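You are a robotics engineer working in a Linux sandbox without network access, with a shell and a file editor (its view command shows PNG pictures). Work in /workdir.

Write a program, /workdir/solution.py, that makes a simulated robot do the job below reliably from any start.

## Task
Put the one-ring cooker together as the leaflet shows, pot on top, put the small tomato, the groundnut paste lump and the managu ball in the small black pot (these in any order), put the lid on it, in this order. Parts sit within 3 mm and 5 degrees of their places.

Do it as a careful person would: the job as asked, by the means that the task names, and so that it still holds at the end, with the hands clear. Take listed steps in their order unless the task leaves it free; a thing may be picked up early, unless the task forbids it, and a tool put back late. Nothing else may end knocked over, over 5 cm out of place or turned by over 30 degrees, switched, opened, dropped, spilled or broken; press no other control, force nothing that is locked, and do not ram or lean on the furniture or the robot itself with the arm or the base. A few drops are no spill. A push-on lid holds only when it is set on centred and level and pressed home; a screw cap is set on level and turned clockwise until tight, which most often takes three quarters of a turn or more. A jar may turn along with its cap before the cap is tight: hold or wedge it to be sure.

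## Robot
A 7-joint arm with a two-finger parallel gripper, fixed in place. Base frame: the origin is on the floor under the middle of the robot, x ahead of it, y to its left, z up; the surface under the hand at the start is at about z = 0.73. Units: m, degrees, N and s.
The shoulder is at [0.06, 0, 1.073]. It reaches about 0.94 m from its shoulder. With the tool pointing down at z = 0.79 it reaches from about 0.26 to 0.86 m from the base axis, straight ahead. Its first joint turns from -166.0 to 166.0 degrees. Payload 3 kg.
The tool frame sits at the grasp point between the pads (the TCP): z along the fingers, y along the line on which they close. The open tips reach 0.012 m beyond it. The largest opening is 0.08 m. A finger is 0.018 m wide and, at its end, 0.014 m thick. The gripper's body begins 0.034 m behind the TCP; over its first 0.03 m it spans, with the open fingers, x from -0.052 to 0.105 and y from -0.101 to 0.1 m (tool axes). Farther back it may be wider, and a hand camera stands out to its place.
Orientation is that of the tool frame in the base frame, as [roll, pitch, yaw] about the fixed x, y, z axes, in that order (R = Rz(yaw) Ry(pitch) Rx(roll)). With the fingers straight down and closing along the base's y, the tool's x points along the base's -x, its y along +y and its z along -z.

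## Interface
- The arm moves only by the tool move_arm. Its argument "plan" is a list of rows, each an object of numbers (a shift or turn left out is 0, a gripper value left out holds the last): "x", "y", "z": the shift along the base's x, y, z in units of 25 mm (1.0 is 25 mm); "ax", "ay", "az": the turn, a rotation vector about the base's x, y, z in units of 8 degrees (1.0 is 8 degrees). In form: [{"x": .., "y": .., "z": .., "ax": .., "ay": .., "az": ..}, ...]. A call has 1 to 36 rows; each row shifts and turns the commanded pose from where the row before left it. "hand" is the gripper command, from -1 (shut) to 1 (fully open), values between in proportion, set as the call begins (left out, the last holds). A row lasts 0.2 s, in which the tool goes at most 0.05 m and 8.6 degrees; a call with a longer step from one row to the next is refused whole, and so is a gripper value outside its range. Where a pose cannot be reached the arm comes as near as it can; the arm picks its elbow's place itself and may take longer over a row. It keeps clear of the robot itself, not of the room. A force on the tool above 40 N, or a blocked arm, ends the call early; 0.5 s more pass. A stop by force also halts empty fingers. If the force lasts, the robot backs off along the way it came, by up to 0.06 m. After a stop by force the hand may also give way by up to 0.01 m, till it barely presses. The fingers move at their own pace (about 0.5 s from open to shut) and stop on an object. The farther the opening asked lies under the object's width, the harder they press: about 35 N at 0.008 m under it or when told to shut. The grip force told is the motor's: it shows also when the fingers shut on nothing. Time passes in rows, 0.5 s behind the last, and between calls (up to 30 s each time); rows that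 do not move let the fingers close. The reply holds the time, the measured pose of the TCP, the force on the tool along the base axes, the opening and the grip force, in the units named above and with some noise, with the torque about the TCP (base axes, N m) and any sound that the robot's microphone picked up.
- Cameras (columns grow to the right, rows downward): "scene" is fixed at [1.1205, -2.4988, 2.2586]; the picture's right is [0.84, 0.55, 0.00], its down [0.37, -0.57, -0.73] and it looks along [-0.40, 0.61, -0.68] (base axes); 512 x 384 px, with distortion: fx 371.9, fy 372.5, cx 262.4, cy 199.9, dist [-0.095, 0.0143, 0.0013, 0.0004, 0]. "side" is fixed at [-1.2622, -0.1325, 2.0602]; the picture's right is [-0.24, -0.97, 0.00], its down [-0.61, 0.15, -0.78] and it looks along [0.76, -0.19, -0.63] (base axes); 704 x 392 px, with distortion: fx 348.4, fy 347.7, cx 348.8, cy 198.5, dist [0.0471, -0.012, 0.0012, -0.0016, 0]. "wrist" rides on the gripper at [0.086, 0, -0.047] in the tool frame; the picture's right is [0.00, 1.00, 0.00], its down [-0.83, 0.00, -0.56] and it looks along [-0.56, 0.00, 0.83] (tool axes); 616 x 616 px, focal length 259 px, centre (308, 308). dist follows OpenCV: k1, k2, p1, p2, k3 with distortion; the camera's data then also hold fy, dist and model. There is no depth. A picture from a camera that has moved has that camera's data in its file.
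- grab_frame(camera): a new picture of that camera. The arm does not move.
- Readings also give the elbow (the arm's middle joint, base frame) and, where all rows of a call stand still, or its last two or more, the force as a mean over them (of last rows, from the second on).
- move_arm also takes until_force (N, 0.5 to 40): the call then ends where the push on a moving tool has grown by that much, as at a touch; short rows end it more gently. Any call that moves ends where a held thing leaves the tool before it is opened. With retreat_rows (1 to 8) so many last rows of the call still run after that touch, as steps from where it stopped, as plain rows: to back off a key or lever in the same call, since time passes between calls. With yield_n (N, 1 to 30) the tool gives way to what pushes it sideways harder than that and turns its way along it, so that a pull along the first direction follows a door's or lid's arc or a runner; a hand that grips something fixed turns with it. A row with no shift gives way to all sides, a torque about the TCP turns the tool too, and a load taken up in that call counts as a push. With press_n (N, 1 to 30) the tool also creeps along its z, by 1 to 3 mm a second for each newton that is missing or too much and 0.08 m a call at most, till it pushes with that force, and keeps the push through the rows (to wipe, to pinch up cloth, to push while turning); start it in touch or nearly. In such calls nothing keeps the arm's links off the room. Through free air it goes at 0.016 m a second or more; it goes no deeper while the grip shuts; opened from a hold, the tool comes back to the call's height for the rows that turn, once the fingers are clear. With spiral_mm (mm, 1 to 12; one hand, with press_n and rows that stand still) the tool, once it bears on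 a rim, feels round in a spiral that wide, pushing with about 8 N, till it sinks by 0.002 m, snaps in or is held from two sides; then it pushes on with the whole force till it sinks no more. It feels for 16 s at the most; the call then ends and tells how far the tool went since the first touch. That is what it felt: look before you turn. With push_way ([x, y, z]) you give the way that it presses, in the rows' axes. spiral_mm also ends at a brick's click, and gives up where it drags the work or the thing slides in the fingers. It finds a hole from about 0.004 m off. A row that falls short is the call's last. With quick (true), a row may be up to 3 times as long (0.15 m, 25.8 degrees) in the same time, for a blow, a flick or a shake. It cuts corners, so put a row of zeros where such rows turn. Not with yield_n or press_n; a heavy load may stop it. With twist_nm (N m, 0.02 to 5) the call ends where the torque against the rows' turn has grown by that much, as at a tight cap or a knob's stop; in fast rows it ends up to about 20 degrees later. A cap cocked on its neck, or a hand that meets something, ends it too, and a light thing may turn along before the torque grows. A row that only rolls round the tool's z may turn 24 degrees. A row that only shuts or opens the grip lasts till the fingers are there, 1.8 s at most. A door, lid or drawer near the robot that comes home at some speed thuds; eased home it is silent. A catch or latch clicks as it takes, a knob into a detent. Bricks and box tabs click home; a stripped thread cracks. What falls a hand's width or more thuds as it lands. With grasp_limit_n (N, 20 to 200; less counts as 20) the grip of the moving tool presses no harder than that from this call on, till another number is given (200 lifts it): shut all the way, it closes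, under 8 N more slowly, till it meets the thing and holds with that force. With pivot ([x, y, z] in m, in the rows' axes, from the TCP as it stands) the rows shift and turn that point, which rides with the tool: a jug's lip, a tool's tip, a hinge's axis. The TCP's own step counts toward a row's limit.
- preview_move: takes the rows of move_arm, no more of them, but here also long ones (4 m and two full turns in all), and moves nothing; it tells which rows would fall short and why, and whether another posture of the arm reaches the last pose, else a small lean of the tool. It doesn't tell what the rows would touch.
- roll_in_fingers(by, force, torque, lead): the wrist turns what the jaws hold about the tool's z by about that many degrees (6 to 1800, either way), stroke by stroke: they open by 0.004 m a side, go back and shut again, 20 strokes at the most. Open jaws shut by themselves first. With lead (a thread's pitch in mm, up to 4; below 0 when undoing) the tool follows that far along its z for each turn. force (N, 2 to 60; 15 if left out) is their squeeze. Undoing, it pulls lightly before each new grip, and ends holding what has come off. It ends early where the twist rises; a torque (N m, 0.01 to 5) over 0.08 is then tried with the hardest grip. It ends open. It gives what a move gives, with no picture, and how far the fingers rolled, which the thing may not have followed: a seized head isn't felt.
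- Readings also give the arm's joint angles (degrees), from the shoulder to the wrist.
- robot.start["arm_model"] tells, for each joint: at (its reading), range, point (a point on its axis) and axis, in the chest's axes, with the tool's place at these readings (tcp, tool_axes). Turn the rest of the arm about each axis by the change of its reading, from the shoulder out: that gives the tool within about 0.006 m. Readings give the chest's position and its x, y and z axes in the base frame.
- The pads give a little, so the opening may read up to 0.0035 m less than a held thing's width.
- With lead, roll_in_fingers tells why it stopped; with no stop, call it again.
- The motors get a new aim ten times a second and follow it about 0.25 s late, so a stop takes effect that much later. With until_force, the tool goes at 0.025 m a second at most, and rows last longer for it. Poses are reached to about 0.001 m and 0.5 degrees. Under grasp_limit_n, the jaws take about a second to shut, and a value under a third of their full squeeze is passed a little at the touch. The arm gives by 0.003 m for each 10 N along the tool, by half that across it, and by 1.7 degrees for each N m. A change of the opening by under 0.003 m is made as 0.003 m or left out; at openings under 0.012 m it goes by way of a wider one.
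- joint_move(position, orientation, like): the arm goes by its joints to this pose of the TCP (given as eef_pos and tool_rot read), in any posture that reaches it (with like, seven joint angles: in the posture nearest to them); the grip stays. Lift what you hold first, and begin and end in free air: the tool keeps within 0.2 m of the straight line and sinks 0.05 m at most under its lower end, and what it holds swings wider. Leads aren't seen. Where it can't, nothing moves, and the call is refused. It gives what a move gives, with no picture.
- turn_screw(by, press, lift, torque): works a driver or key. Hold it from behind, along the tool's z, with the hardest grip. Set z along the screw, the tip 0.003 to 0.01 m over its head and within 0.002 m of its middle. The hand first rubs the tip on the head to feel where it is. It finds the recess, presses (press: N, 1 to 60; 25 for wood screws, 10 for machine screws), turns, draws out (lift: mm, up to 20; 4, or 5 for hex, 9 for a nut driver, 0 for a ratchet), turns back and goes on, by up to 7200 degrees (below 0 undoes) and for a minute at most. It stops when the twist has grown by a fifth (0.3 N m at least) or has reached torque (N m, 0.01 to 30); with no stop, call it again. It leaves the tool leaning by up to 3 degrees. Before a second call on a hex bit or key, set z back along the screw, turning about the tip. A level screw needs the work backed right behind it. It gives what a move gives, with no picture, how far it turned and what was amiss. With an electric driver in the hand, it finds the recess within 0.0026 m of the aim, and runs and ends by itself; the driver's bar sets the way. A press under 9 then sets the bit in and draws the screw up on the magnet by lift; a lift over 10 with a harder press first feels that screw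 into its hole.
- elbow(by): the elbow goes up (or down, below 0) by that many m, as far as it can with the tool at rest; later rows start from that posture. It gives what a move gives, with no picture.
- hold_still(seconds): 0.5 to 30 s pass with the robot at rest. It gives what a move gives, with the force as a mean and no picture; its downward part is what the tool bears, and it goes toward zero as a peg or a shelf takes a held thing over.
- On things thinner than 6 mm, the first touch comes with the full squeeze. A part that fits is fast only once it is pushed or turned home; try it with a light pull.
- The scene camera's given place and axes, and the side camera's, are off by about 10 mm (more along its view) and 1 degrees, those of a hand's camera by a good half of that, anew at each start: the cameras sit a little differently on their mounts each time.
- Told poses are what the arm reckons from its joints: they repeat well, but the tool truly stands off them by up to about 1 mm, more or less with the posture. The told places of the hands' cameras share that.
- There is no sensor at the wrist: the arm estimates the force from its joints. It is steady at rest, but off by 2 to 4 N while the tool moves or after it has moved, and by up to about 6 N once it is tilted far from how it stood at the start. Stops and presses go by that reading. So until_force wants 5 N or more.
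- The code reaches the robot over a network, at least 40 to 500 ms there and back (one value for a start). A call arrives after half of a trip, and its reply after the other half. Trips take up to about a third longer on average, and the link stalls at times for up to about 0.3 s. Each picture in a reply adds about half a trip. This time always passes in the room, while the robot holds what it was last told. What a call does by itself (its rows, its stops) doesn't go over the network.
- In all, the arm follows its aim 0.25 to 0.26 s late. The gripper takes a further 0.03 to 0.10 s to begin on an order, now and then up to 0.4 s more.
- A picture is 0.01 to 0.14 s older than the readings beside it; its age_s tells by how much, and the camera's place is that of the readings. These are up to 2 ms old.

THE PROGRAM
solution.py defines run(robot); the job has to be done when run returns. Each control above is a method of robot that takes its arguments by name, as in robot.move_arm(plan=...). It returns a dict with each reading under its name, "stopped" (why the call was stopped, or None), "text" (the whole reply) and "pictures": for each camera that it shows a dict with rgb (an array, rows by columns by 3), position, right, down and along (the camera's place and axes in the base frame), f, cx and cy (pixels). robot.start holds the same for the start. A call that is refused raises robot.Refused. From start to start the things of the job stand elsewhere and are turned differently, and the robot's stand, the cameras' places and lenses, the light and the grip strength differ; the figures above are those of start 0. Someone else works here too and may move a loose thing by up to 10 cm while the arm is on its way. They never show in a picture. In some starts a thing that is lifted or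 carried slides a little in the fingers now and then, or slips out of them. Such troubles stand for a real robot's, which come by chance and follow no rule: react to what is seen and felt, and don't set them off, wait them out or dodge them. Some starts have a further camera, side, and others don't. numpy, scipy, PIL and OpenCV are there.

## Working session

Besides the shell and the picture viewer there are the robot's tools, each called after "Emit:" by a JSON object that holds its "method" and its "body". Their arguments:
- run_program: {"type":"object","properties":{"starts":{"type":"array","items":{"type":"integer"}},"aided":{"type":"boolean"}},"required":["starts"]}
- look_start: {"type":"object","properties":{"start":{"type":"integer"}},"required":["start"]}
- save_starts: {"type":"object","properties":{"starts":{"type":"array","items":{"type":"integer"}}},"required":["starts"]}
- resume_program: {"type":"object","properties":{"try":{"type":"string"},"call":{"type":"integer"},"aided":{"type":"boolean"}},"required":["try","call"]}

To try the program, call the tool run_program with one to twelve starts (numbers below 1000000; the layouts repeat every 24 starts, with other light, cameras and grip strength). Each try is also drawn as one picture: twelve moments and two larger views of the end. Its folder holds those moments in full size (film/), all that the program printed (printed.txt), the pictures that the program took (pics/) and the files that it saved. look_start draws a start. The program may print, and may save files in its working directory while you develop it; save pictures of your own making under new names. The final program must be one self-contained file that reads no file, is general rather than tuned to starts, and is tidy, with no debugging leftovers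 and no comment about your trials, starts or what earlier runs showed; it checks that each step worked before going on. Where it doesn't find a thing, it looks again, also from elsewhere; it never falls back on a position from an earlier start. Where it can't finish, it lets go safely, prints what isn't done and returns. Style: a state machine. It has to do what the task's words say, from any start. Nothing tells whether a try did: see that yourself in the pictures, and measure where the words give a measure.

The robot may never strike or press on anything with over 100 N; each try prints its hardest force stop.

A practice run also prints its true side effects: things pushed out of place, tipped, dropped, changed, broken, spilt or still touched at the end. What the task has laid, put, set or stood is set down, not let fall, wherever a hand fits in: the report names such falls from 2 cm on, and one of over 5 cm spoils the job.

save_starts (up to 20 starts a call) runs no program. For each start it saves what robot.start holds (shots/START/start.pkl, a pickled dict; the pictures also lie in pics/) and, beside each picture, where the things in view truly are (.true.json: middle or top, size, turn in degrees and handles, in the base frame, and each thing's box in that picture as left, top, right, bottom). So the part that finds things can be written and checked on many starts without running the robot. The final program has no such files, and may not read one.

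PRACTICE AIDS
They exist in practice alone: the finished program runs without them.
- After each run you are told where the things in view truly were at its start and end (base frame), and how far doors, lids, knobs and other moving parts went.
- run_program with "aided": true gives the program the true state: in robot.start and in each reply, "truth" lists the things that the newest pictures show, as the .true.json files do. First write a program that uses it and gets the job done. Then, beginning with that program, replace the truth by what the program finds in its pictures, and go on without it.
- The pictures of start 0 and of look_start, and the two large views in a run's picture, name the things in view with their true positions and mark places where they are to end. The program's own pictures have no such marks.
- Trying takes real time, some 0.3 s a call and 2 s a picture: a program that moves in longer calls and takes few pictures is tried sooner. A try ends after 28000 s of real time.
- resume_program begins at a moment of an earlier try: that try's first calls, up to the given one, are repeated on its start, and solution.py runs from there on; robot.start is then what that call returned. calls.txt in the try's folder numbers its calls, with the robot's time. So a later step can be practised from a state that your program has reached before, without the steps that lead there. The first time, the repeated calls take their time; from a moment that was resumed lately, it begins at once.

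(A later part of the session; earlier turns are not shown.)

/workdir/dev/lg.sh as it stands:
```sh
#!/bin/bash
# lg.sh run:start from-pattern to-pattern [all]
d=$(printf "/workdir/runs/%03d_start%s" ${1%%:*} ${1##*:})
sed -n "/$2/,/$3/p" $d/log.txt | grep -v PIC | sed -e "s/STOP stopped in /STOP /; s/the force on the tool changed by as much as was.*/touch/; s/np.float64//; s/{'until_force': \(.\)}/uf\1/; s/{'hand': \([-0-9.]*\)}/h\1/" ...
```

Emit:
{"method": "run_program", "body": {"starts": [156,166,169,170,171,172,173,174,175,176,177,178], "aided": true}}

```text
start 156: the program ran to its end; ended at 540 s after 277 calls; force stops 0; side effects: none; picture: runs/097_start156/film.png
truly, at the start (base frame, m): burner crown middle [0.665, -0.447, 0.74], turned -179.0 degrees; little burner cap middle [0.822, -0.42, 0.737], turned 158.0 degrees; square pan support middle [0.446, -0.191, 0.753], turned 138.0 degrees; small black pot middle [0.195, -0.592, 0.769], turned 163.0 degrees; small tomato middle [0.262, -0.271, 0.757], turned 31.0 degrees; groundnut paste lump middle [0.292, -0.428, 0.755], turned -79.0 degrees; managu ball middle [0.277, -0.348, 0.758], turned -79.0 degrees; steel pot lid middle [0.391, -0.747, 0.75], turned -135.0 degrees; upper burr middle [0.693, -0.106, 0.74], turned -135.0 degrees; crank grip middle [0.739, -0.187, 0.758], turned -135.0 degrees; lower burr middle [0.757, -0.042, 0.737], turned -135.0 degrees
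truly, at the end (base frame, m): burner crown middle [0.517, -0.544, 0.802], turned -135.0 degrees; little burner cap middle [0.517, -0.544, 0.813], turned 143.0 degrees; square pan support middle [0.516, -0.544, 0.811], turned 135.0 degrees; small black pot middle [0.517, -0.545, 0.873], turned -135.0 degrees; small tomato middle [0.549, -0.545, 0.856], turned 29.0 degrees; pot top [0.517, -0.545, 0.838], turned -135.0 degrees; groundnut paste lump middle [0.506, -0.515, 0.855], turned -148.0 degrees; managu ball middle [0.501, -0.571, 0.858], turned -79.0 degrees; steel pot lid middle [0.517, -0.545, 0.926], turned -135.0 degrees; prep board middle [0.277, -0.35, 0.734], turned -79.0 degrees; one-ring cooker middle [0.515, -0.543, 0.769], turned -135.0 degrees
done 8 calls 277 {}

start 166: the program ran to its end; ended at 627 s after 297 calls; force stops 0; side effects: none; picture: runs/097_start166/film.png
truly, at the start (base frame, m): burner crown middle [0.802, 0.169, 0.74], turned 13.0 degrees; little burner cap middle [0.876, 0.263, 0.737], turned -110.0 degrees; square pan support middle [0.539, 0.237, 0.753], turned -143.0 degrees; small black pot middle [0.51, -0.288, 0.769], turned 151.0 degrees; small tomato middle [0.523, 0.063, 0.757], turned 20.0 degrees; pot top [0.51, -0.288, 0.734], turned 151.0 degrees; groundnut paste lump middle [0.523, -0.097, 0.755], turned -90.0 degrees; managu ball middle [0.523, -0.016, 0.758], turned -90.0 degrees; steel pot lid middle [0.776, -0.258, 0.75], turned -103.0 degrees; prep board middle [0.523, -0.017, 0.734], turned -90.0 degrees; one-ring cooker middle [0.748, -0.02, 0.769], turned -90.0 degrees
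truly, at the end (base frame, m): square pan support middle [0.75, -0.02, 0.811], turned 180.0 degrees; small black pot middle [0.75, -0.02, 0.873], turned 90.0 degrees; small tomato middle [0.725, -0.043, 0.856], turned 60.0 degrees; pot top [0.75, -0.02, 0.838], turned 90.0 degrees; groundnut paste lump middle [0.782, -0.032, 0.855], turned -110.0 degrees; managu ball middle [0.75, 0.011, 0.858], turned -50.0 degrees; steel pot lid middle [0.75, -0.02, 0.926], turned -103.0 degrees; prep board middle [0.523, -0.017, 0.734], turned -90.0 degrees; one-ring cooker middle [0.748, -0.02, 0.769], turned -90.0 degrees
done 8 calls 297 {'APPROACH:burner crown': 2, 'APPROACH:burner cap': 2, 'SEARCH:burner cap': 1}

start 169: the program ran to its end; ended at 583 s after 328 calls; force stops 0; side effects: none; picture: runs/097_start169/film.png
truly, at the start (base frame, m): burner crown middle [0.719, -0.408, 0.74], turned 33.0 degrees; little burner cap middle [0.66, -0.331, 0.737], turned -33.0 degrees; square pan support middle [0.555, -0.189, 0.753], turned 32.0 degrees; small black pot middle [0.164, -0.496, 0.769], turned -82.0 degrees; small tomato middle [0.354, -0.218, 0.757], turned 54.0 degrees; pot top [0.164, -0.496, 0.734], turned -82.0 degrees; groundnut paste lump middle [0.443, -0.35, 0.755], turned -56.0 degrees; managu ball middle [0.398, -0.283, 0.758], turned -56.0 degrees; steel pot lid middle [0.417, -0.687, 0.75], turned -124.0 degrees; prep board middle [0.399, -0.284, 0.734], turned -56.0 degrees; one-ring cooker middle [0.55, -0.507, 0.769], turned -135.0 degrees
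truly, at the end (base frame, m): burner crown middle [0.552, -0.509, 0.802], turned 85.0 degrees; little burner cap middle [0.553, -0.51, 0.813], turned -33.0 degrees; square pan support middle [0.552, -0.51, 0.811], turned 45.0 degrees; small black pot middle [0.552, -0.51, 0.873], turned -135.0 degrees; small tomato middle [0.559, -0.546, 0.857], turned 155.0 degrees; pot top [0.552, -0.51, 0.838], turned -135.0 degrees; groundnut paste lump middle [0.584, -0.492, 0.855], turned 34.0 degrees; managu ball middle [0.525, -0.499, 0.858], turned -156.0 degrees; steel pot lid middle [0.552, -0.51, 0.926], turned -124.0 degrees; prep board middle [0.399, -0.284, 0.734], turned -56.0 degrees; one-ring cooker middle [0.55, -0.507, 0.769], turned -135.0 degrees
done 8 calls 328 {'APPROACH:pan support': 2}

start 170: the program ran to its end; ended at 676 s after 331 calls; force stops 1, the hardest at 40 N; side effects: none; picture: runs/097_start170/film.png
truly, at the start (base frame, m): burner crown middle [0.784, 0.22, 0.74], turned 37.0 degrees; little burner cap middle [0.877, 0.307, 0.737], turned -13.0 degrees; square pan support middle [0.61, 0.265, 0.753], turned 0.0 degrees; small black pot middle [0.589, -0.257, 0.769], turned -176.0 degrees; small tomato middle [0.556, 0.122, 0.757], turned 25.0 degrees; pot top [0.589, -0.257, 0.734], turned -176.0 degrees; groundnut paste lump middle [0.571, -0.037, 0.755], turned -85.0 degrees; managu ball middle [0.563, 0.043, 0.758], turned -85.0 degrees; steel pot lid middle [0.805, -0.252, 0.75], turned -90.0 degrees; upper burr middle [0.565, 0.415, 0.74], turned -90.0 degrees; crank grip middle [0.655, 0.39, 0.758], turned -90.0 degrees; prep board middle [0.563, 0.042, 0.734], turned -85.0 degrees; lower burr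 middle [0.565, 0.505, 0.737], turned -90.0 degrees; spacer collar middle [0.655, 0.455, 0.745], turned -90.0 degrees
truly, at the end (base frame, m): burner crown middle [0.75, -0.02, 0.802], turned 45.0 degrees; little burner cap middle [0.75, -0.021, 0.813], turned -54.0 degrees; square pan support middle [0.75, -0.02, 0.811], turned 0.0 degrees; small black pot middle [0.75, -0.02, 0.873], turned -90.0 degrees; small tomato middle [0.765, 0.006, 0.856], turned 84.0 degrees; pot top [0.75, -0.02, 0.838], turned -90.0 degrees; groundnut paste lump middle [0.71, -0.02, 0.855], turned -88.0 degrees; managu ball middle [0.765, -0.047, 0.858], turned -105.0 degrees; steel pot lid middle [0.749, -0.019, 0.926], turned -90.0 degrees; prep board middle [0.563, 0.042, 0.734], turned -85.0 degrees; one-ring cooker middle [0.748, -0.02, 0.769], turned -90.0 degrees
done 8 calls 331 {'APPROACH:burner crown': 2, 'CARRY:tomato': 2, 'RECOVER:tomato': 1}

start 171: the program ran to its end; ended at 878 s after 436 calls; force stops 0; side effects: none; picture: runs/097_start171/film.png
truly, at the start (base frame, m): burner crown middle [0.825, 0.255, 0.74], turned 168.0 degrees; little burner cap middle [0.728, 0.209, 0.737], turned -28.0 degrees; square pan support middle [0.539, 0.245, 0.753], turned 12.0 degrees; small black pot middle [0.536, -0.255, 0.769], turned -173.0 degrees; small tomato middle [0.56, -0.091, 0.757], turned -73.0 degrees; pot top [0.536, -0.255, 0.734], turned -173.0 degrees; groundnut paste lump middle [0.4, -0.082, 0.755], turned 177.0 degrees; managu ball middle [0.481, -0.086, 0.758], turned 177.0 degrees; steel pot lid middle [0.771, -0.287, 0.75], turned -91.0 degrees; prep board middle [0.48, -0.087, 0.734], turned 177.0 degrees; one-ring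 cooker middle [0.748, -0.02, 0.769], turned -90.0 degrees
truly, at the end (base frame, m): burner crown middle [0.751, -0.02, 0.802], turned 76.0 degrees; little burner cap middle [0.751, -0.019, 0.813], turned -178.0 degrees; square pan support middle [0.75, -0.02, 0.811], turned 0.0 degrees; small black pot middle [0.75, -0.021, 0.873], turned -90.0 degrees; small tomato middle [0.768, -0.044, 0.857], turned -123.0 degrees; pot top [0.75, -0.021, 0.838], turned -90.0 degrees; groundnut paste lump middle [0.717, -0.027, 0.855], turned -173.0 degrees; managu ball middle [0.753, 0.011, 0.858], turned -92.0 degrees; steel pot lid middle [0.751, -0.021, 0.926], turned -91.0 degrees; prep board middle [0.48, -0.087, 0.734], turned 177.0 degrees; one-ring cooker middle [0.748, -0.02, 0.769], turned -90.0 degrees
done 8 calls 436 {'APPROACH:burner crown': 2, 'CARRY:burner crown': 2, 'RECOVER:burner crown': 1, 'SEARCH:burner crown': 1, 'APPROACH:burner cap': 2, 'CARRY:burner cap': 2, 'RECOVER:burner cap': 1, 'SEARCH:burner cap': 1, 'APPROACH:upturned burner cap': 4, 'CARRY:upturned burner cap': 4, 'RECOVER:upturned burner cap': 3, 'SEARCH:upturned burner cap': 4}

start 172: the program ran to its end; ended at 662 s after 321 calls; force stops 0; side effects: none; picture: runs/097_start172/film.png
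truly, at the start (base frame, m): burner crown middle [0.743, 0.192, 0.74], turned -141.0 degrees; little burner cap middle [0.85, 0.332, 0.737], turned 179.0 degrees; square pan support middle [0.547, 0.286, 0.753], turned -106.0 degrees; small black pot middle [0.536, -0.216, 0.769], turned -89.0 degrees; small tomato middle [0.41, 0.076, 0.757], turned 110.0 degrees; groundnut paste lump middle [0.57, 0.074, 0.755], turned 0.0 degrees; managu ball middle [0.489, 0.075, 0.758], turned 0.0 degrees; steel pot lid middle [0.777, -0.199, 0.75], turned -93.0 degrees; prep board middle [0.49, 0.075, 0.734], turned 0.0 degrees; upper burr middle [0.565, 0.465, 0.74], turned -90.0 degrees; crank grip middle [0.655, 0.44, 0.758], turned -90.0 degrees
truly, at the end (base frame, m): square pan support middle [0.75, 0.03, 0.811], turned -90.0 degrees; small black pot middle [0.751, 0.03, 0.873], turned -90.0 degrees; small tomato middle [0.718, -0.001, 0.856], turned 155.0 degrees; pot top [0.751, 0.03, 0.838], turned -90.0 degrees; managu ball middle [0.779, 0.02, 0.858], turned -10.0 degrees; steel pot lid middle [0.751, 0.03, 0.926], turned -93.0 degrees; prep board middle [0.49, 0.075, 0.734], turned 0.0 degrees; one-ring cooker middle [0.748, 0.03, 0.769], turned -90.0 degrees
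done 8 calls 321 {}

start 173: the program ran to its end; ended at 715 s after 380 calls; force stops 0; side effects: none; picture: runs/097_start173/film.png
truly, at the start (base frame, m): burner crown middle [0.681, 0.159, 0.74], turned -111.0 degrees; little burner cap middle [0.866, 0.328, 0.737], turned 13.0 degrees; square pan support middle [0.537, 0.166, 0.753], turned 0.0 degrees; small black pot middle [0.633, -0.277, 0.769], turned 69.0 degrees; small tomato middle [0.413, -0.047, 0.757], turned 99.0 degrees; pot top [0.633, -0.277, 0.734], turned 69.0 degrees; groundnut paste lump middle [0.57, -0.079, 0.755], turned -11.0 degrees; managu ball middle [0.491, -0.063, 0.758], turned -11.0 degrees; steel pot lid middle [0.848, -0.296, 0.75], turned -88.0 degrees; prep board middle [0.492, -0.063, 0.734], turned -11.0 degrees; one-ring cooker middle [0.798, -0.02, 0.769], turned -90.0 degrees
truly, at the end (base frame, m): burner crown middle [0.8, -0.021, 0.802], turned -105.0 degrees; little burner cap middle [0.8, -0.022, 0.813], turned -32.0 degrees; square pan support middle [0.801, -0.019, 0.811], turned 0.0 degrees; small black pot middle [0.8, -0.019, 0.873], turned 90.0 degrees; small tomato middle [0.767, -0.004, 0.856], turned 69.0 degrees; pot top [0.8, -0.019, 0.838], turned 90.0 degrees; groundnut paste lump middle [0.823, 0.0, 0.855], turned -15.0 degrees; managu ball middle [0.8, -0.05, 0.858], turned -51.0 degrees; steel pot lid middle [0.801, -0.019, 0.926], turned -88.0 degrees; prep board middle [0.492, -0.063, 0.734], turned -11.0 degrees
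done 8 calls 380 {'APPROACH:groundnut paste': 3, 'RECOVER:groundnut paste': 2}

start 174: the program ran to its end; ended at 627 s after 303 calls; force stops 0; side effects: none; picture: runs/097_start174/film.png
truly, at the start (base frame, m): burner crown middle [0.819, 0.282, 0.74], turned 24.0 degrees; little burner cap middle [0.769, 0.394, 0.737], turned -77.0 degrees; square pan support middle [0.46, 0.319, 0.753], turned 60.0 degrees; small black pot middle [0.516, -0.2, 0.769], turned 133.0 degrees; small tomato middle [0.434, 0.122, 0.757], turned 70.0 degrees; pot top [0.516, -0.2, 0.734], turned 133.0 degrees; groundnut paste lump middle [0.555, 0.018, 0.755], turned -40.0 degrees; managu ball middle [0.494, 0.071, 0.758], turned -40.0 degrees; steel pot lid middle [0.757, -0.181, 0.75], turned 84.0 degrees; prep board middle [0.495, 0.07, 0.734], turned -40.0 degrees; one-ring cooker middle [0.748, 0.08, 0.769], turned -90.0 degrees
truly, at the end (base frame, m): burner crown middle [0.75, 0.08, 0.802], turned 30.0 degrees; little burner cap middle [0.75, 0.08, 0.813], turned -92.0 degrees; square pan support middle [0.749, 0.08, 0.811], turned 90.0 degrees; small black pot middle [0.749, 0.08, 0.873], turned 90.0 degrees; small tomato middle [0.715, 0.068, 0.857], turned 90.0 degrees; pot top [0.749, 0.08, 0.838], turned 90.0 degrees; groundnut paste lump middle [0.782, 0.047, 0.855], turned -88.0 degrees; managu ball middle [0.754, 0.11, 0.858], turned -89.0 degrees; steel pot lid middle [0.749, 0.08, 0.926], turned 84.0 degrees; prep board middle [0.495, 0.07, 0.734], turned -40.0 degrees; one-ring cooker middle [0.748, 0.08, 0.769], turned -90.0 degrees
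done 8 calls 303 {'APPROACH:burner crown': 2}

start 175: the program ran to its end; ended at 691 s after 348 calls; force stops 0; side effects: none; picture: runs/097_start175/film.png
truly, at the start (base frame, m): burner crown middle [0.826, 0.159, 0.74], turned -28.0 degrees; little burner cap middle [0.815, 0.338, 0.737], turned 144.0 degrees; square pan support middle [0.565, 0.234, 0.753], turned -117.0 degrees; small black pot middle [0.492, -0.28, 0.769], turned -98.0 degrees; small tomato middle [0.577, 0.07, 0.757], turned 20.0 degrees; pot top [0.492, -0.28, 0.734], turned -98.0 degrees; groundnut paste lump middle [0.576, -0.09, 0.755], turned -90.0 degrees; managu ball middle [0.577, -0.009, 0.758], turned -90.0 degrees; steel pot lid middle [0.786, -0.295, 0.75], turned -77.0 degrees; upper burr middle [0.565, 0.415, 0.74], turned -90.0 degrees; crank grip middle [0.655, 0.39, 0.758], turned -90.0 degrees; prep board middle [0.577, -0.01, 0.734], turned -90.0 degrees; spacer collar middle [0.655, 0.455, 0.745], turned -90.0 degrees; lower burr middle [0.565, 0.505, 0.737], turned -90.0 degrees; spindle cap middle [0.73, 0.382, 0.74], turned -90.0 degrees; mill thumb nut middle [0.73, 0.447, 0.739], turned -90.0 degrees
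truly, at the end (base frame, m): burner crown middle [0.75, -0.02, 0.802], turned 105.0 degrees; little burner cap middle [0.75, -0.02, 0.813], turned 144.0 degrees; square pan support middle [0.749, -0.02, 0.811], turned -90.0 degrees; small black pot middle [0.749, -0.021, 0.873], turned -88.0 degrees; small tomato middle [0.722, 0.001, 0.856], turned 0.0 degrees; groundnut paste lump middle [0.779, -0.015, 0.855], turned -91.0 degrees; managu ball middle [0.737, -0.055, 0.858], turned -30.0 degrees; steel pot lid middle [0.749, -0.021, 0.926], turned -78.0 degrees; prep board middle [0.577, -0.01, 0.734], turned -90.0 degrees; one-ring cooker middle [0.748, -0.02, 0.769], turned -90.0 degrees
done 8 calls 348 {'APPROACH:burner crown': 4, 'NUDGE:burner crown': 1, 'CARRY:burner crown': 2, 'RECOVER:burner crown': 1, 'SEARCH:burner crown': 1, 'CARRY:pot': 2, 'RECOVER:pot': 1}

start 176: the program ran to its end; ended at 750 s after 326 calls; force stops 0; side effects: none; picture: runs/097_start176/film.png
truly, at the start (base frame, m): burner crown middle [0.383, 0.757, 0.74], turned 158.0 degrees; little burner cap middle [0.473, 0.647, 0.737], turned -114.0 degrees; square pan support middle [0.325, 0.448, 0.753], turned -41.0 degrees; small black pot middle [0.578, 0.138, 0.769], turned -38.0 degrees; small tomato middle [0.476, 0.337, 0.757], turned -15.0 degrees; pot top [0.578, 0.138, 0.734], turned -38.0 degrees; groundnut paste lump middle [0.384, 0.206, 0.755], turned -125.0 degrees; managu ball middle [0.431, 0.273, 0.758], turned -125.0 degrees; steel pot lid middle [0.803, 0.364, 0.75], turned -137.0 degrees; prep board middle [0.43, 0.271, 0.734], turned -125.0 degrees
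truly, at the end (base frame, m): burner crown middle [0.616, 0.516, 0.802], turned 104.0 degrees; little burner cap middle [0.617, 0.517, 0.813], turned -119.0 degrees; square pan support middle [0.615, 0.516, 0.811], turned -45.0 degrees; small black pot middle [0.616, 0.516, 0.873], turned -45.0 degrees; small tomato middle [0.585, 0.505, 0.856], turned -4.0 degrees; pot top [0.616, 0.516, 0.838], turned -45.0 degrees; groundnut paste lump middle [0.62, 0.554, 0.855], turned -30.0 degrees; managu ball middle [0.643, 0.504, 0.858], turned -166.0 degrees; steel pot lid middle [0.616, 0.517, 0.926], turned -137.0 degrees; prep board middle [0.43, 0.271, 0.734], turned -125.0 degrees
done 8 calls 326 {'APPROACH:burner cap': 3, 'CARRY:burner cap': 2, 'RECOVER:burner cap': 1, 'SEARCH:burner cap': 2}

start 177: the program ran to its end; ended at 617 s after 301 calls; force stops 0; side effects: none; picture: runs/097_start177/film.png
truly, at the start (base frame, m): burner crown middle [0.893, 0.273, 0.74], turned -89.0 degrees; little burner cap middle [0.787, 0.199, 0.737], turned -87.0 degrees; square pan support middle [0.54, 0.197, 0.753], turned -87.0 degrees; small black pot middle [0.526, -0.267, 0.769], turned -15.0 degrees; small tomato middle [0.548, 0.051, 0.757], turned 17.0 degrees; pot top [0.526, -0.267, 0.734], turned -15.0 degrees; groundnut paste lump middle [0.539, -0.109, 0.755], turned -93.0 degrees; managu ball middle [0.544, -0.028, 0.758], turned -93.0 degrees; steel pot lid middle [0.79, -0.258, 0.75], turned -82.0 degrees; prep board middle [0.544, -0.029, 0.734], turned -93.0 degrees
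truly, at the end (base frame, m): burner crown middle [0.749, -0.02, 0.802], turned -120.0 degrees; little burner cap middle [0.749, -0.02, 0.813], turned -88.0 degrees; square pan support middle [0.75, -0.02, 0.811], turned -90.0 degrees; small black pot middle [0.749, -0.019, 0.873], turned -90.0 degrees; small tomato middle [0.726, 0.001, 0.857], turned -22.0 degrees; pot top [0.749, -0.019, 0.838], turned -90.0 degrees; groundnut paste lump middle [0.744, -0.053, 0.855], turned -13.0 degrees; managu ball middle [0.777, -0.008, 0.858], turned -113.0 degrees; steel pot lid middle [0.749, -0.019, 0.926], turned -83.0 degrees; prep board middle [0.544, -0.029, 0.734], turned -93.0 degrees; one-ring cooker middle [0.748, -0.02, 0.769], turned -90.0 degrees
done 8 calls 301 {'APPROACH:burner crown': 2, 'CARRY:burner crown': 2, 'RECOVER:burner crown': 1, 'SEARCH:burner crown': 1}

start 178: the program ran to its end; ended at 601 s after 332 calls; force stops 0; side effects: none; picture: runs/097_start178/film.png
truly, at the start (base frame, m): burner crown middle [0.676, -0.427, 0.74], turned -6.0 degrees; little burner cap middle [0.831, -0.415, 0.737], turned -61.0 degrees; square pan support middle [0.589, -0.261, 0.753], turned -131.0 degrees; small black pot middle [0.208, -0.566, 0.769], turned -54.0 degrees; small tomato middle [0.337, -0.274, 0.757], turned 32.0 degrees; groundnut paste lump middle [0.369, -0.43, 0.755], turned -78.0 degrees; managu ball middle [0.353, -0.351, 0.758], turned -78.0 degrees; steel pot lid middle [0.362, -0.74, 0.75], turned -133.0 degrees; prep board middle [0.353, -0.352, 0.734], turned -78.0 degrees; one-ring cooker middle [0.515, -0.543, 0.769], turned -135.0 degrees; crank grip middle [0.739, -0.187, 0.758], turned -135.0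 degrees; upper burr middle [0.693, -0.106, 0.74], turned -135.0 degrees
truly, at the end (base frame, m): burner crown middle [0.517, -0.545, 0.802], turned 44.0 degrees; little burner cap middle [0.517, -0.546, 0.813], turned -99.0 degrees; square pan support middle [0.516, -0.544, 0.811], turned -135.0 degrees; small black pot middle [0.516, -0.544, 0.873], turned 45.0 degrees; small tomato middle [0.544, -0.559, 0.857], turned 1.0 degrees; pot top [0.516, -0.544, 0.838], turned 45.0 degrees; groundnut paste lump middle [0.488, -0.562, 0.855], turned 0.0 degrees; managu ball middle [0.515, -0.512, 0.858], turned -58.0 degrees; steel pot lid middle [0.516, -0.544, 0.926], turned -134.0 degrees; prep board middle [0.353, -0.352, 0.734], turned -79.0 degrees; one-ring cooker middle [0.515, -0.543, 0.769], turned -135.0 degrees
done 8 calls 332 {'APPROACH:burner cap': 2, 'CARRY:burner cap': 2, 'RECOVER:burner cap': 1, 'SEARCH:burner cap': 1}
```

```bash
cd /workdir; cp -r src src_v9; grep -B3 -A4 "passed its limit" runs/097_start170/log.txt | cut -c1-170; dev/lg.sh 97:170 "carry tomato" "verify tomato" | cut -c1-150 | head -20; echo; dev/lg.sh 97:171 "search burner cap\|search upturned" "verify burner cap" | grep -v "track\|^   locate.*False" | cut -c1-175 | head -60
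```

```text
== approach pan support -> GRASP cpu0.8
  #80 194.3s n13 {'until_force': 8} [0.5645, 0.2664, 0.7705] s-28 p0.0 r0.2 w0.0259 g0.2 F[0.6, 1.2, 2.8]    
  #81 195.9s n3 {'hand': -0.738} [0.5645, 0.2664, 0.7705] s-28 p0.0 r0.2 w0.011 g0.0 F[0.7, 1.0, 2.9]    
  #82 197.0s n8 {'hand': -1.0, 'grasp_limit_n': 100} [0.5643, 0.2664, 0.7703] s-28 p0.1 r0.1 w0.016 g0.8 F[0.0, 1.5, 0.3] STOP stopped in row 1: the force on the tool pas
  #83 199.5s n8 {'hand': -1.0, 'grasp_limit_n': 100} [0.5643, 0.2663, 0.7709] s-28 p0.1 r0.0 w0.0058 g38.5 F[-0.9, 1.5, 1.5]    
== grasp pan support -> CARRY cpu0.0
  #84 201.7s n7  [0.5645, 0.2666, 0.7908] s-28 p-0.0 r-0.1 w0.0058 g38.3 F[-0.3, 0.9, -4.1]    
  #85 207.1s n22  [0.7042, -0.0201, 0.8832] s2 p-0.2 r0.4 w0.0058 g39.4 F[-1.3, 1.1, -2.8]    
== carry tomato -> LINE_UP cpu0.5
   held True [0.7615, 0.011, 0.9101] y70.0 t0.3 slid [ 0.1  0.3 -0.3] 0.79/53 c0.98 err[1.4, 2.1, 1.2] dy5.0 tt0
   measure cooker [0.751, -0.0193, 0.73] y-0.0 t0.0 0.00/0 c0.00 err[1.0, 0.7, 0.0] dy-0.0 tt0
   measure pot [0.7504, -0.0194, 0.834] y90.2 t0.0 0.67/165 c0.72 err[0.4, 0.6, 0.0] dy0.2 tt0
  #240 491.2s n9  [0.7679, 0.0101, 0.9545] s59 p0.0 r0.3 w0.0467 g1.5 F[-0.8, 0.0, 0.6]    
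  #241 493.2s n6  [0.7676, 0.0103, 0.9319] s59 p0.3 r0.0 w0.0467 g1.5 F[0.3, 0.2, 0.8]    
   held True [0.768, 0.0121, 0.9029] y60.0 t0.2 slid [-1.4  0.4  6.9] 0.93/30 c0.94 err[2.1, 3.2, -6.0] dy5.0 tt0
   measure cooker [0.751, -0.0193, 0.73] y-0.0 t0.0 0.00/0 c0.00 err[1.0, 0.7, 0.0] dy-0.0 tt0
   measure pot [0.7501, -0.0196, 0.834] y90.2 t0.0 0.48/157 c0.76 err[0.1, 0.4, 0.0] dy0.2 tt0
== line_up tomato -> RECOVER cpu1.0
  #243 496.1s n6  [0.7671, 0.01, 0.9718] s59 p0.3 r0.0 w0.0467 g1.5 F[0.7, -0.2, 0.5]    
   held True [0.77, 0.0172, 0.9416] y60.0 t0.2 slid [-7.   0.9  7.5] 0.83/53 c0.96 err[4.0, 8.2, -7.3] dy5.0 tt0
  #245 499.5s n8  [0.6985, -0.1046, 1.0141] s68 p-0.2 r-0.1 w0.0467 g1.1 F[0.0, 1.5, -1.3]    
  #247 504.1s n15  [0.655, 0.0079, 1.0144] s-17 p-0.1 r-0.0 w0.0467 g2.1 F[1.2, -0.7, -1.6]    
== recover tomato -> CARRY cpu0.9
  #249 507.0s n7  [0.6555, 0.0081, 1.0346] s-17 p-0.1 r-0.0 w0.0467 g1.9 F[-1.0, 0.6, -1.3]    
  #250 511.4s n15  [0.7673, 0.0105, 0.9624] s59 p0.2 r0.2 w0.0467 g1.8 F[-1.7, -0.5, 0.7]    
  #251 513.2s n5  [0.7677, 0.0103, 0.932] s59 p0.1 r-0.5 w0.0467 g1.9 F[0.7, 1.8, 0.6]    
== carry tomato -> LINE_UP cpu0.5
   held True [0.7702, 0.0174, 0.9017] y59.8 t0.5 slid [-6.8  0.9  7.8] 0.74/27 c0.95 err[4.4, 8.3, -7.2] dy5.8 tt1

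== search upturned burner cap -> APPROACH cpu1.4
   plan ([16.505, 0.655, 0.746, 150.0, 43.0, -0.0], 1.1, None) cpu0.8
  #79 184.1s n32 h0.85 [0.6892, 0.1863, 0.8456] s134 p43.1 r-0.1 w0.0734 g0.0 F[-2.3, 0.3, 0.8]    
  #81 186.6s n6 h0.85 [0.6889, 0.186, 0.7866] s134 p43.1 r-0.1 w0.0734 g0.1 F[-1.7, 1.4, 0.0]    
== approach upturned burner cap -> GRASP cpu1.3
  #83 190.5s n13 uf8 [0.6892, 0.1858, 0.7466] s133 p43.1 r0.5 w0.0734 g0.2 F[0.3, 0.7, -0.3]    
  #84 191.9s n3  [0.6883, 0.1865, 0.7456] s133 p43.1 r-0.1 w0.0734 g0.0 F[0.2, 0.6, 0.0]    
  #85 193.2s n3  [0.6884, 0.1865, 0.7464] s133 p43.1 r-0.1 w0.0734 g0.0 F[0.4, 0.4, 0.5]    
  #86 194.9s n3 h0.487 [0.6884, 0.1865, 0.7464] s133 p43.1 r-0.1 w0.0594 g0.1 F[0.4, 0.3, 0.5]    
  #87 197.4s n8 {'hand': -1.0, 'grasp_limit_n': 20} [0.6884, 0.1865, 0.7465] s133 p43.1 r-0.1 w0.0545 g18.5 F[0.2, 0.3, 0.5]    
== grasp upturned burner cap -> CARRY cpu0.0
  #88 199.6s n7  [0.6882, 0.1862, 0.766] s133 p43.1 r-0.1 w0.0545 g18.7 F[-1.6, 1.7, -1.5]    
  #89 204.5s n18  [0.7159, 0.2391, 0.8148] s120 p-30.2 r0.1 w0.0545 g18.1 F[0.9, 0.8, -0.7]   el34 
  #90 205.9s n0 {'by': 0.2} [0.7163, 0.2391, 0.8147] s120 p-30.2 r0.1 w0.0545 g18.8 F[-0.9, 0.9, -0.6]   el20 
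== carry upturned burner cap -> TURN_OVER cpu0.6
  #91 207.5s n10 {'until_force': 12} [0.7165, 0.2391, 0.7946] s120 p-30.1 r0.2 w0.0368 g0.2 F[1.0, -0.6, 0.6] STOP row 5: the held thing left the tool; the commanded
== turn_over upturned burner cap -> RECOVER cpu0.0
  #92 209.4s n6  [0.7165, 0.2389, 0.8348] s120 p-30.0 r0.3 w0.0 g24.9 F[0.5, 0.7, 0.9]    
   held False [0.7047, 0.2478, 0.8268] y-9.9 t73.1 slid [0. 0. 0.] 0.24/58 c0.01 
== recover upturned burner cap -> LOSS cpu0.2
  #94 211.8s n3 h1.0 [0.7164, 0.239, 0.8347] s120 p-30.0 r0.3 w0.0795 g0.0 F[0.4, 0.7, 0.9]    
== loss upturned burner cap -> SEARCH cpu0.0
  #95 214.7s n9  [0.7832, 0.1858, 0.9855] s127 p-0.2 r-0.1 w0.0795 g0.0 F[-2.1, 0.7, 0.9]    
  #97 219.1s n15  [0.6651, 0.1568, 0.9856] s51 p0.0 r0.3 w0.0795 g0.0 F[-1.0, 0.2, 0.2]    
  #99 223.5s n15  [0.6073, 0.2643, 0.9857] s-35 p0.1 r-0.2 w0.0795 g0.0 F[-0.3, 0.3, 1.8]    
   locate upturned burner cap True [0.6723, 0.2633, 0.73] y-0.0 t0.0 1.00/150 c0.98 
== search upturned burner cap -> APPROACH cpu1.6
   plan ([23.036, 0.669, 0.746, -30.0, 43.0, 0.0], 1.62, None) cpu1.1
  #101 229.2s n13 h0.85 [0.6755, 0.2615, 0.8467] s-53 p42.8 r0.1 w0.0734 g0.0 F[-2.0, 0.1, 0.6]    
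  #103 231.9s n7 h0.85 [0.6762, 0.262, 0.786] s-53 p42.8 r0.1 w0.0734 g0.0 F[-1.0, -1.5, 0.3]    
== approach upturned burner cap -> GRASP cpu1.6
  #105 236.0s n13 uf8 [0.6764, 0.262, 0.7455] s-53 p43.3 r0.1 w0.0734 g0.0 F[-1.1, 1.3, 1.7]    
  #106 237.4s n3  [0.6769, 0.2621, 0.7465] s-53 p43.3 r0.1 w0.0734 g0.1 F[-1.5, -0.4, 0.8]    
  #107 239.7s n3 h0.487 [0.6769, 0.2621, 0.7466] s-53 p43.3 r0.1 w0.0586 g0.1 F[-1.5, -0.5, 0.8]    
  #108 242.2s n8 {'hand': -1.0, 'grasp_limit_n': 20} [0.6769, 0.2621, 0.7465] s-53 p43.3 r0.1 w0.0545 g18.4 F[-1.5, -0.5, 0.8]    
== grasp upturned burner cap -> CARRY cpu0.0
  #109 244.3s n7  [0.6772, 0.2623, 0.7667] s-53 p43.2 r-0.0 w0.0249 g0.1 F[0.0, -2.3, 0.9] STOP row 6: the held thing left the tool; the commanded pose is    
== carry upturned burner cap -> RECOVER cpu0.0
  #110 246.3s n6  [0.677, 0.2623, 0.807] s-53 p43.2 r-0.0 w0.0 g0.0 F[-0.8, 0.3, 0.6]    
  #112 249.2s n8 {'hand': -1.0, 'grasp_limit_n': 20} [0.6769, 0.2623, 0.8068] s-53 p43.2 r-0.0 w0.0 g0.1 F[-0.9, 0.3, 0.6]    
   held False [0.6736, 0.2635, 0.7904] y0.1 t0.3 slid [0. 0. 0.] 0.29/58 c0.66 
== recover upturned burner cap -> LOSS cpu0.2
  #113 251.1s n3 h1.0 [0.6769, 0.2623, 0.8068] s-53 p43.2 r-0.0 w0.08 g0.1 F[-0.8, 0.2, 0.5]    
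== loss upturned burner cap -> SEARCH cpu0.0
  #114 254.4s n11  [0.595, 0.3237, 0.9861] s-68 p-0.1 r0.2 w0.08 g0.0 F[-2.2, 0.2, -2.3]    
  #116 258.8s n15  [0.5959, 0.2018, 0.986] s18 p-0.2 r-0.1 w0.08 g0.1 F[-1.9, 0.9, 0.5]    
  #118 263.1s n15  [0.7138, 0.173, 0.986] s99 p0.2 r0.0 w0.08 g0.0 F[-0.8, 2.2, 0.0]    
   locate upturned burner cap True [0.6686, 0.2685, 0.73] y-0.0 t0.0 1.00/150 c0.97 
== search upturned burner cap -> APPROACH cpu1.7
   plan ([23.604, 0.668, 0.746, -20.0, 43.0, 0.0], 3.28, None) cpu1.0
  #120 271.7s n28 h0.85 [0.6724, 0.2672, 0.8462] s-44 p43.0 r0.4 w0.0739 g0.0 F[-1.2, 0.4, -1.7]    
  #122 274.3s n6 h0.85 [0.6722, 0.2678, 0.7868] s-44 p42.9 r-0.1 w0.0739 g0.1 F[-1.3, 0.3, 0.2]    
== approach upturned burner cap -> GRASP cpu1.6
  #124 278.3s n13 uf8 [0.6727, 0.268, 0.7461] s-44 p42.9 r-0.1 w0.0739 g0.0 F[-0.4, 0.9, -0.5]    
  #125 280.1s n3 h0.487 [0.6728, 0.2681, 0.7461] s-44 p43.2 r-0.2 w0.0597 g0.1 F[-2.4, 1.1, 1.0]    
  #126 282.6s n8 {'hand': -1.0, 'grasp_limit_n': 20} [0.6728, 0.2682, 0.7461] s-44 p43.2 r-0.2 w0.0545 g18.5 F[-2.4, 1.1, 1.1]    
== grasp upturned burner cap -> CARRY cpu0.0
  #127 284.8s n7  [0.6729, 0.268, 0.7659] s-43 p43.2 r-0.2 w0.0545 g18.5 F[-1.0, 0.9, 0.3]    
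  #128 288.3s n16  [0.7564, 0.2596, 0.8147] s-41 p-5.0 r-0.3 w0.0325 g0.0 F[-1.3, -0.1, -0.5] STOP row 11: the held thing left the tool; the commanded pose is   
== carry upturned burner cap -> RECOVER cpu0.6
```

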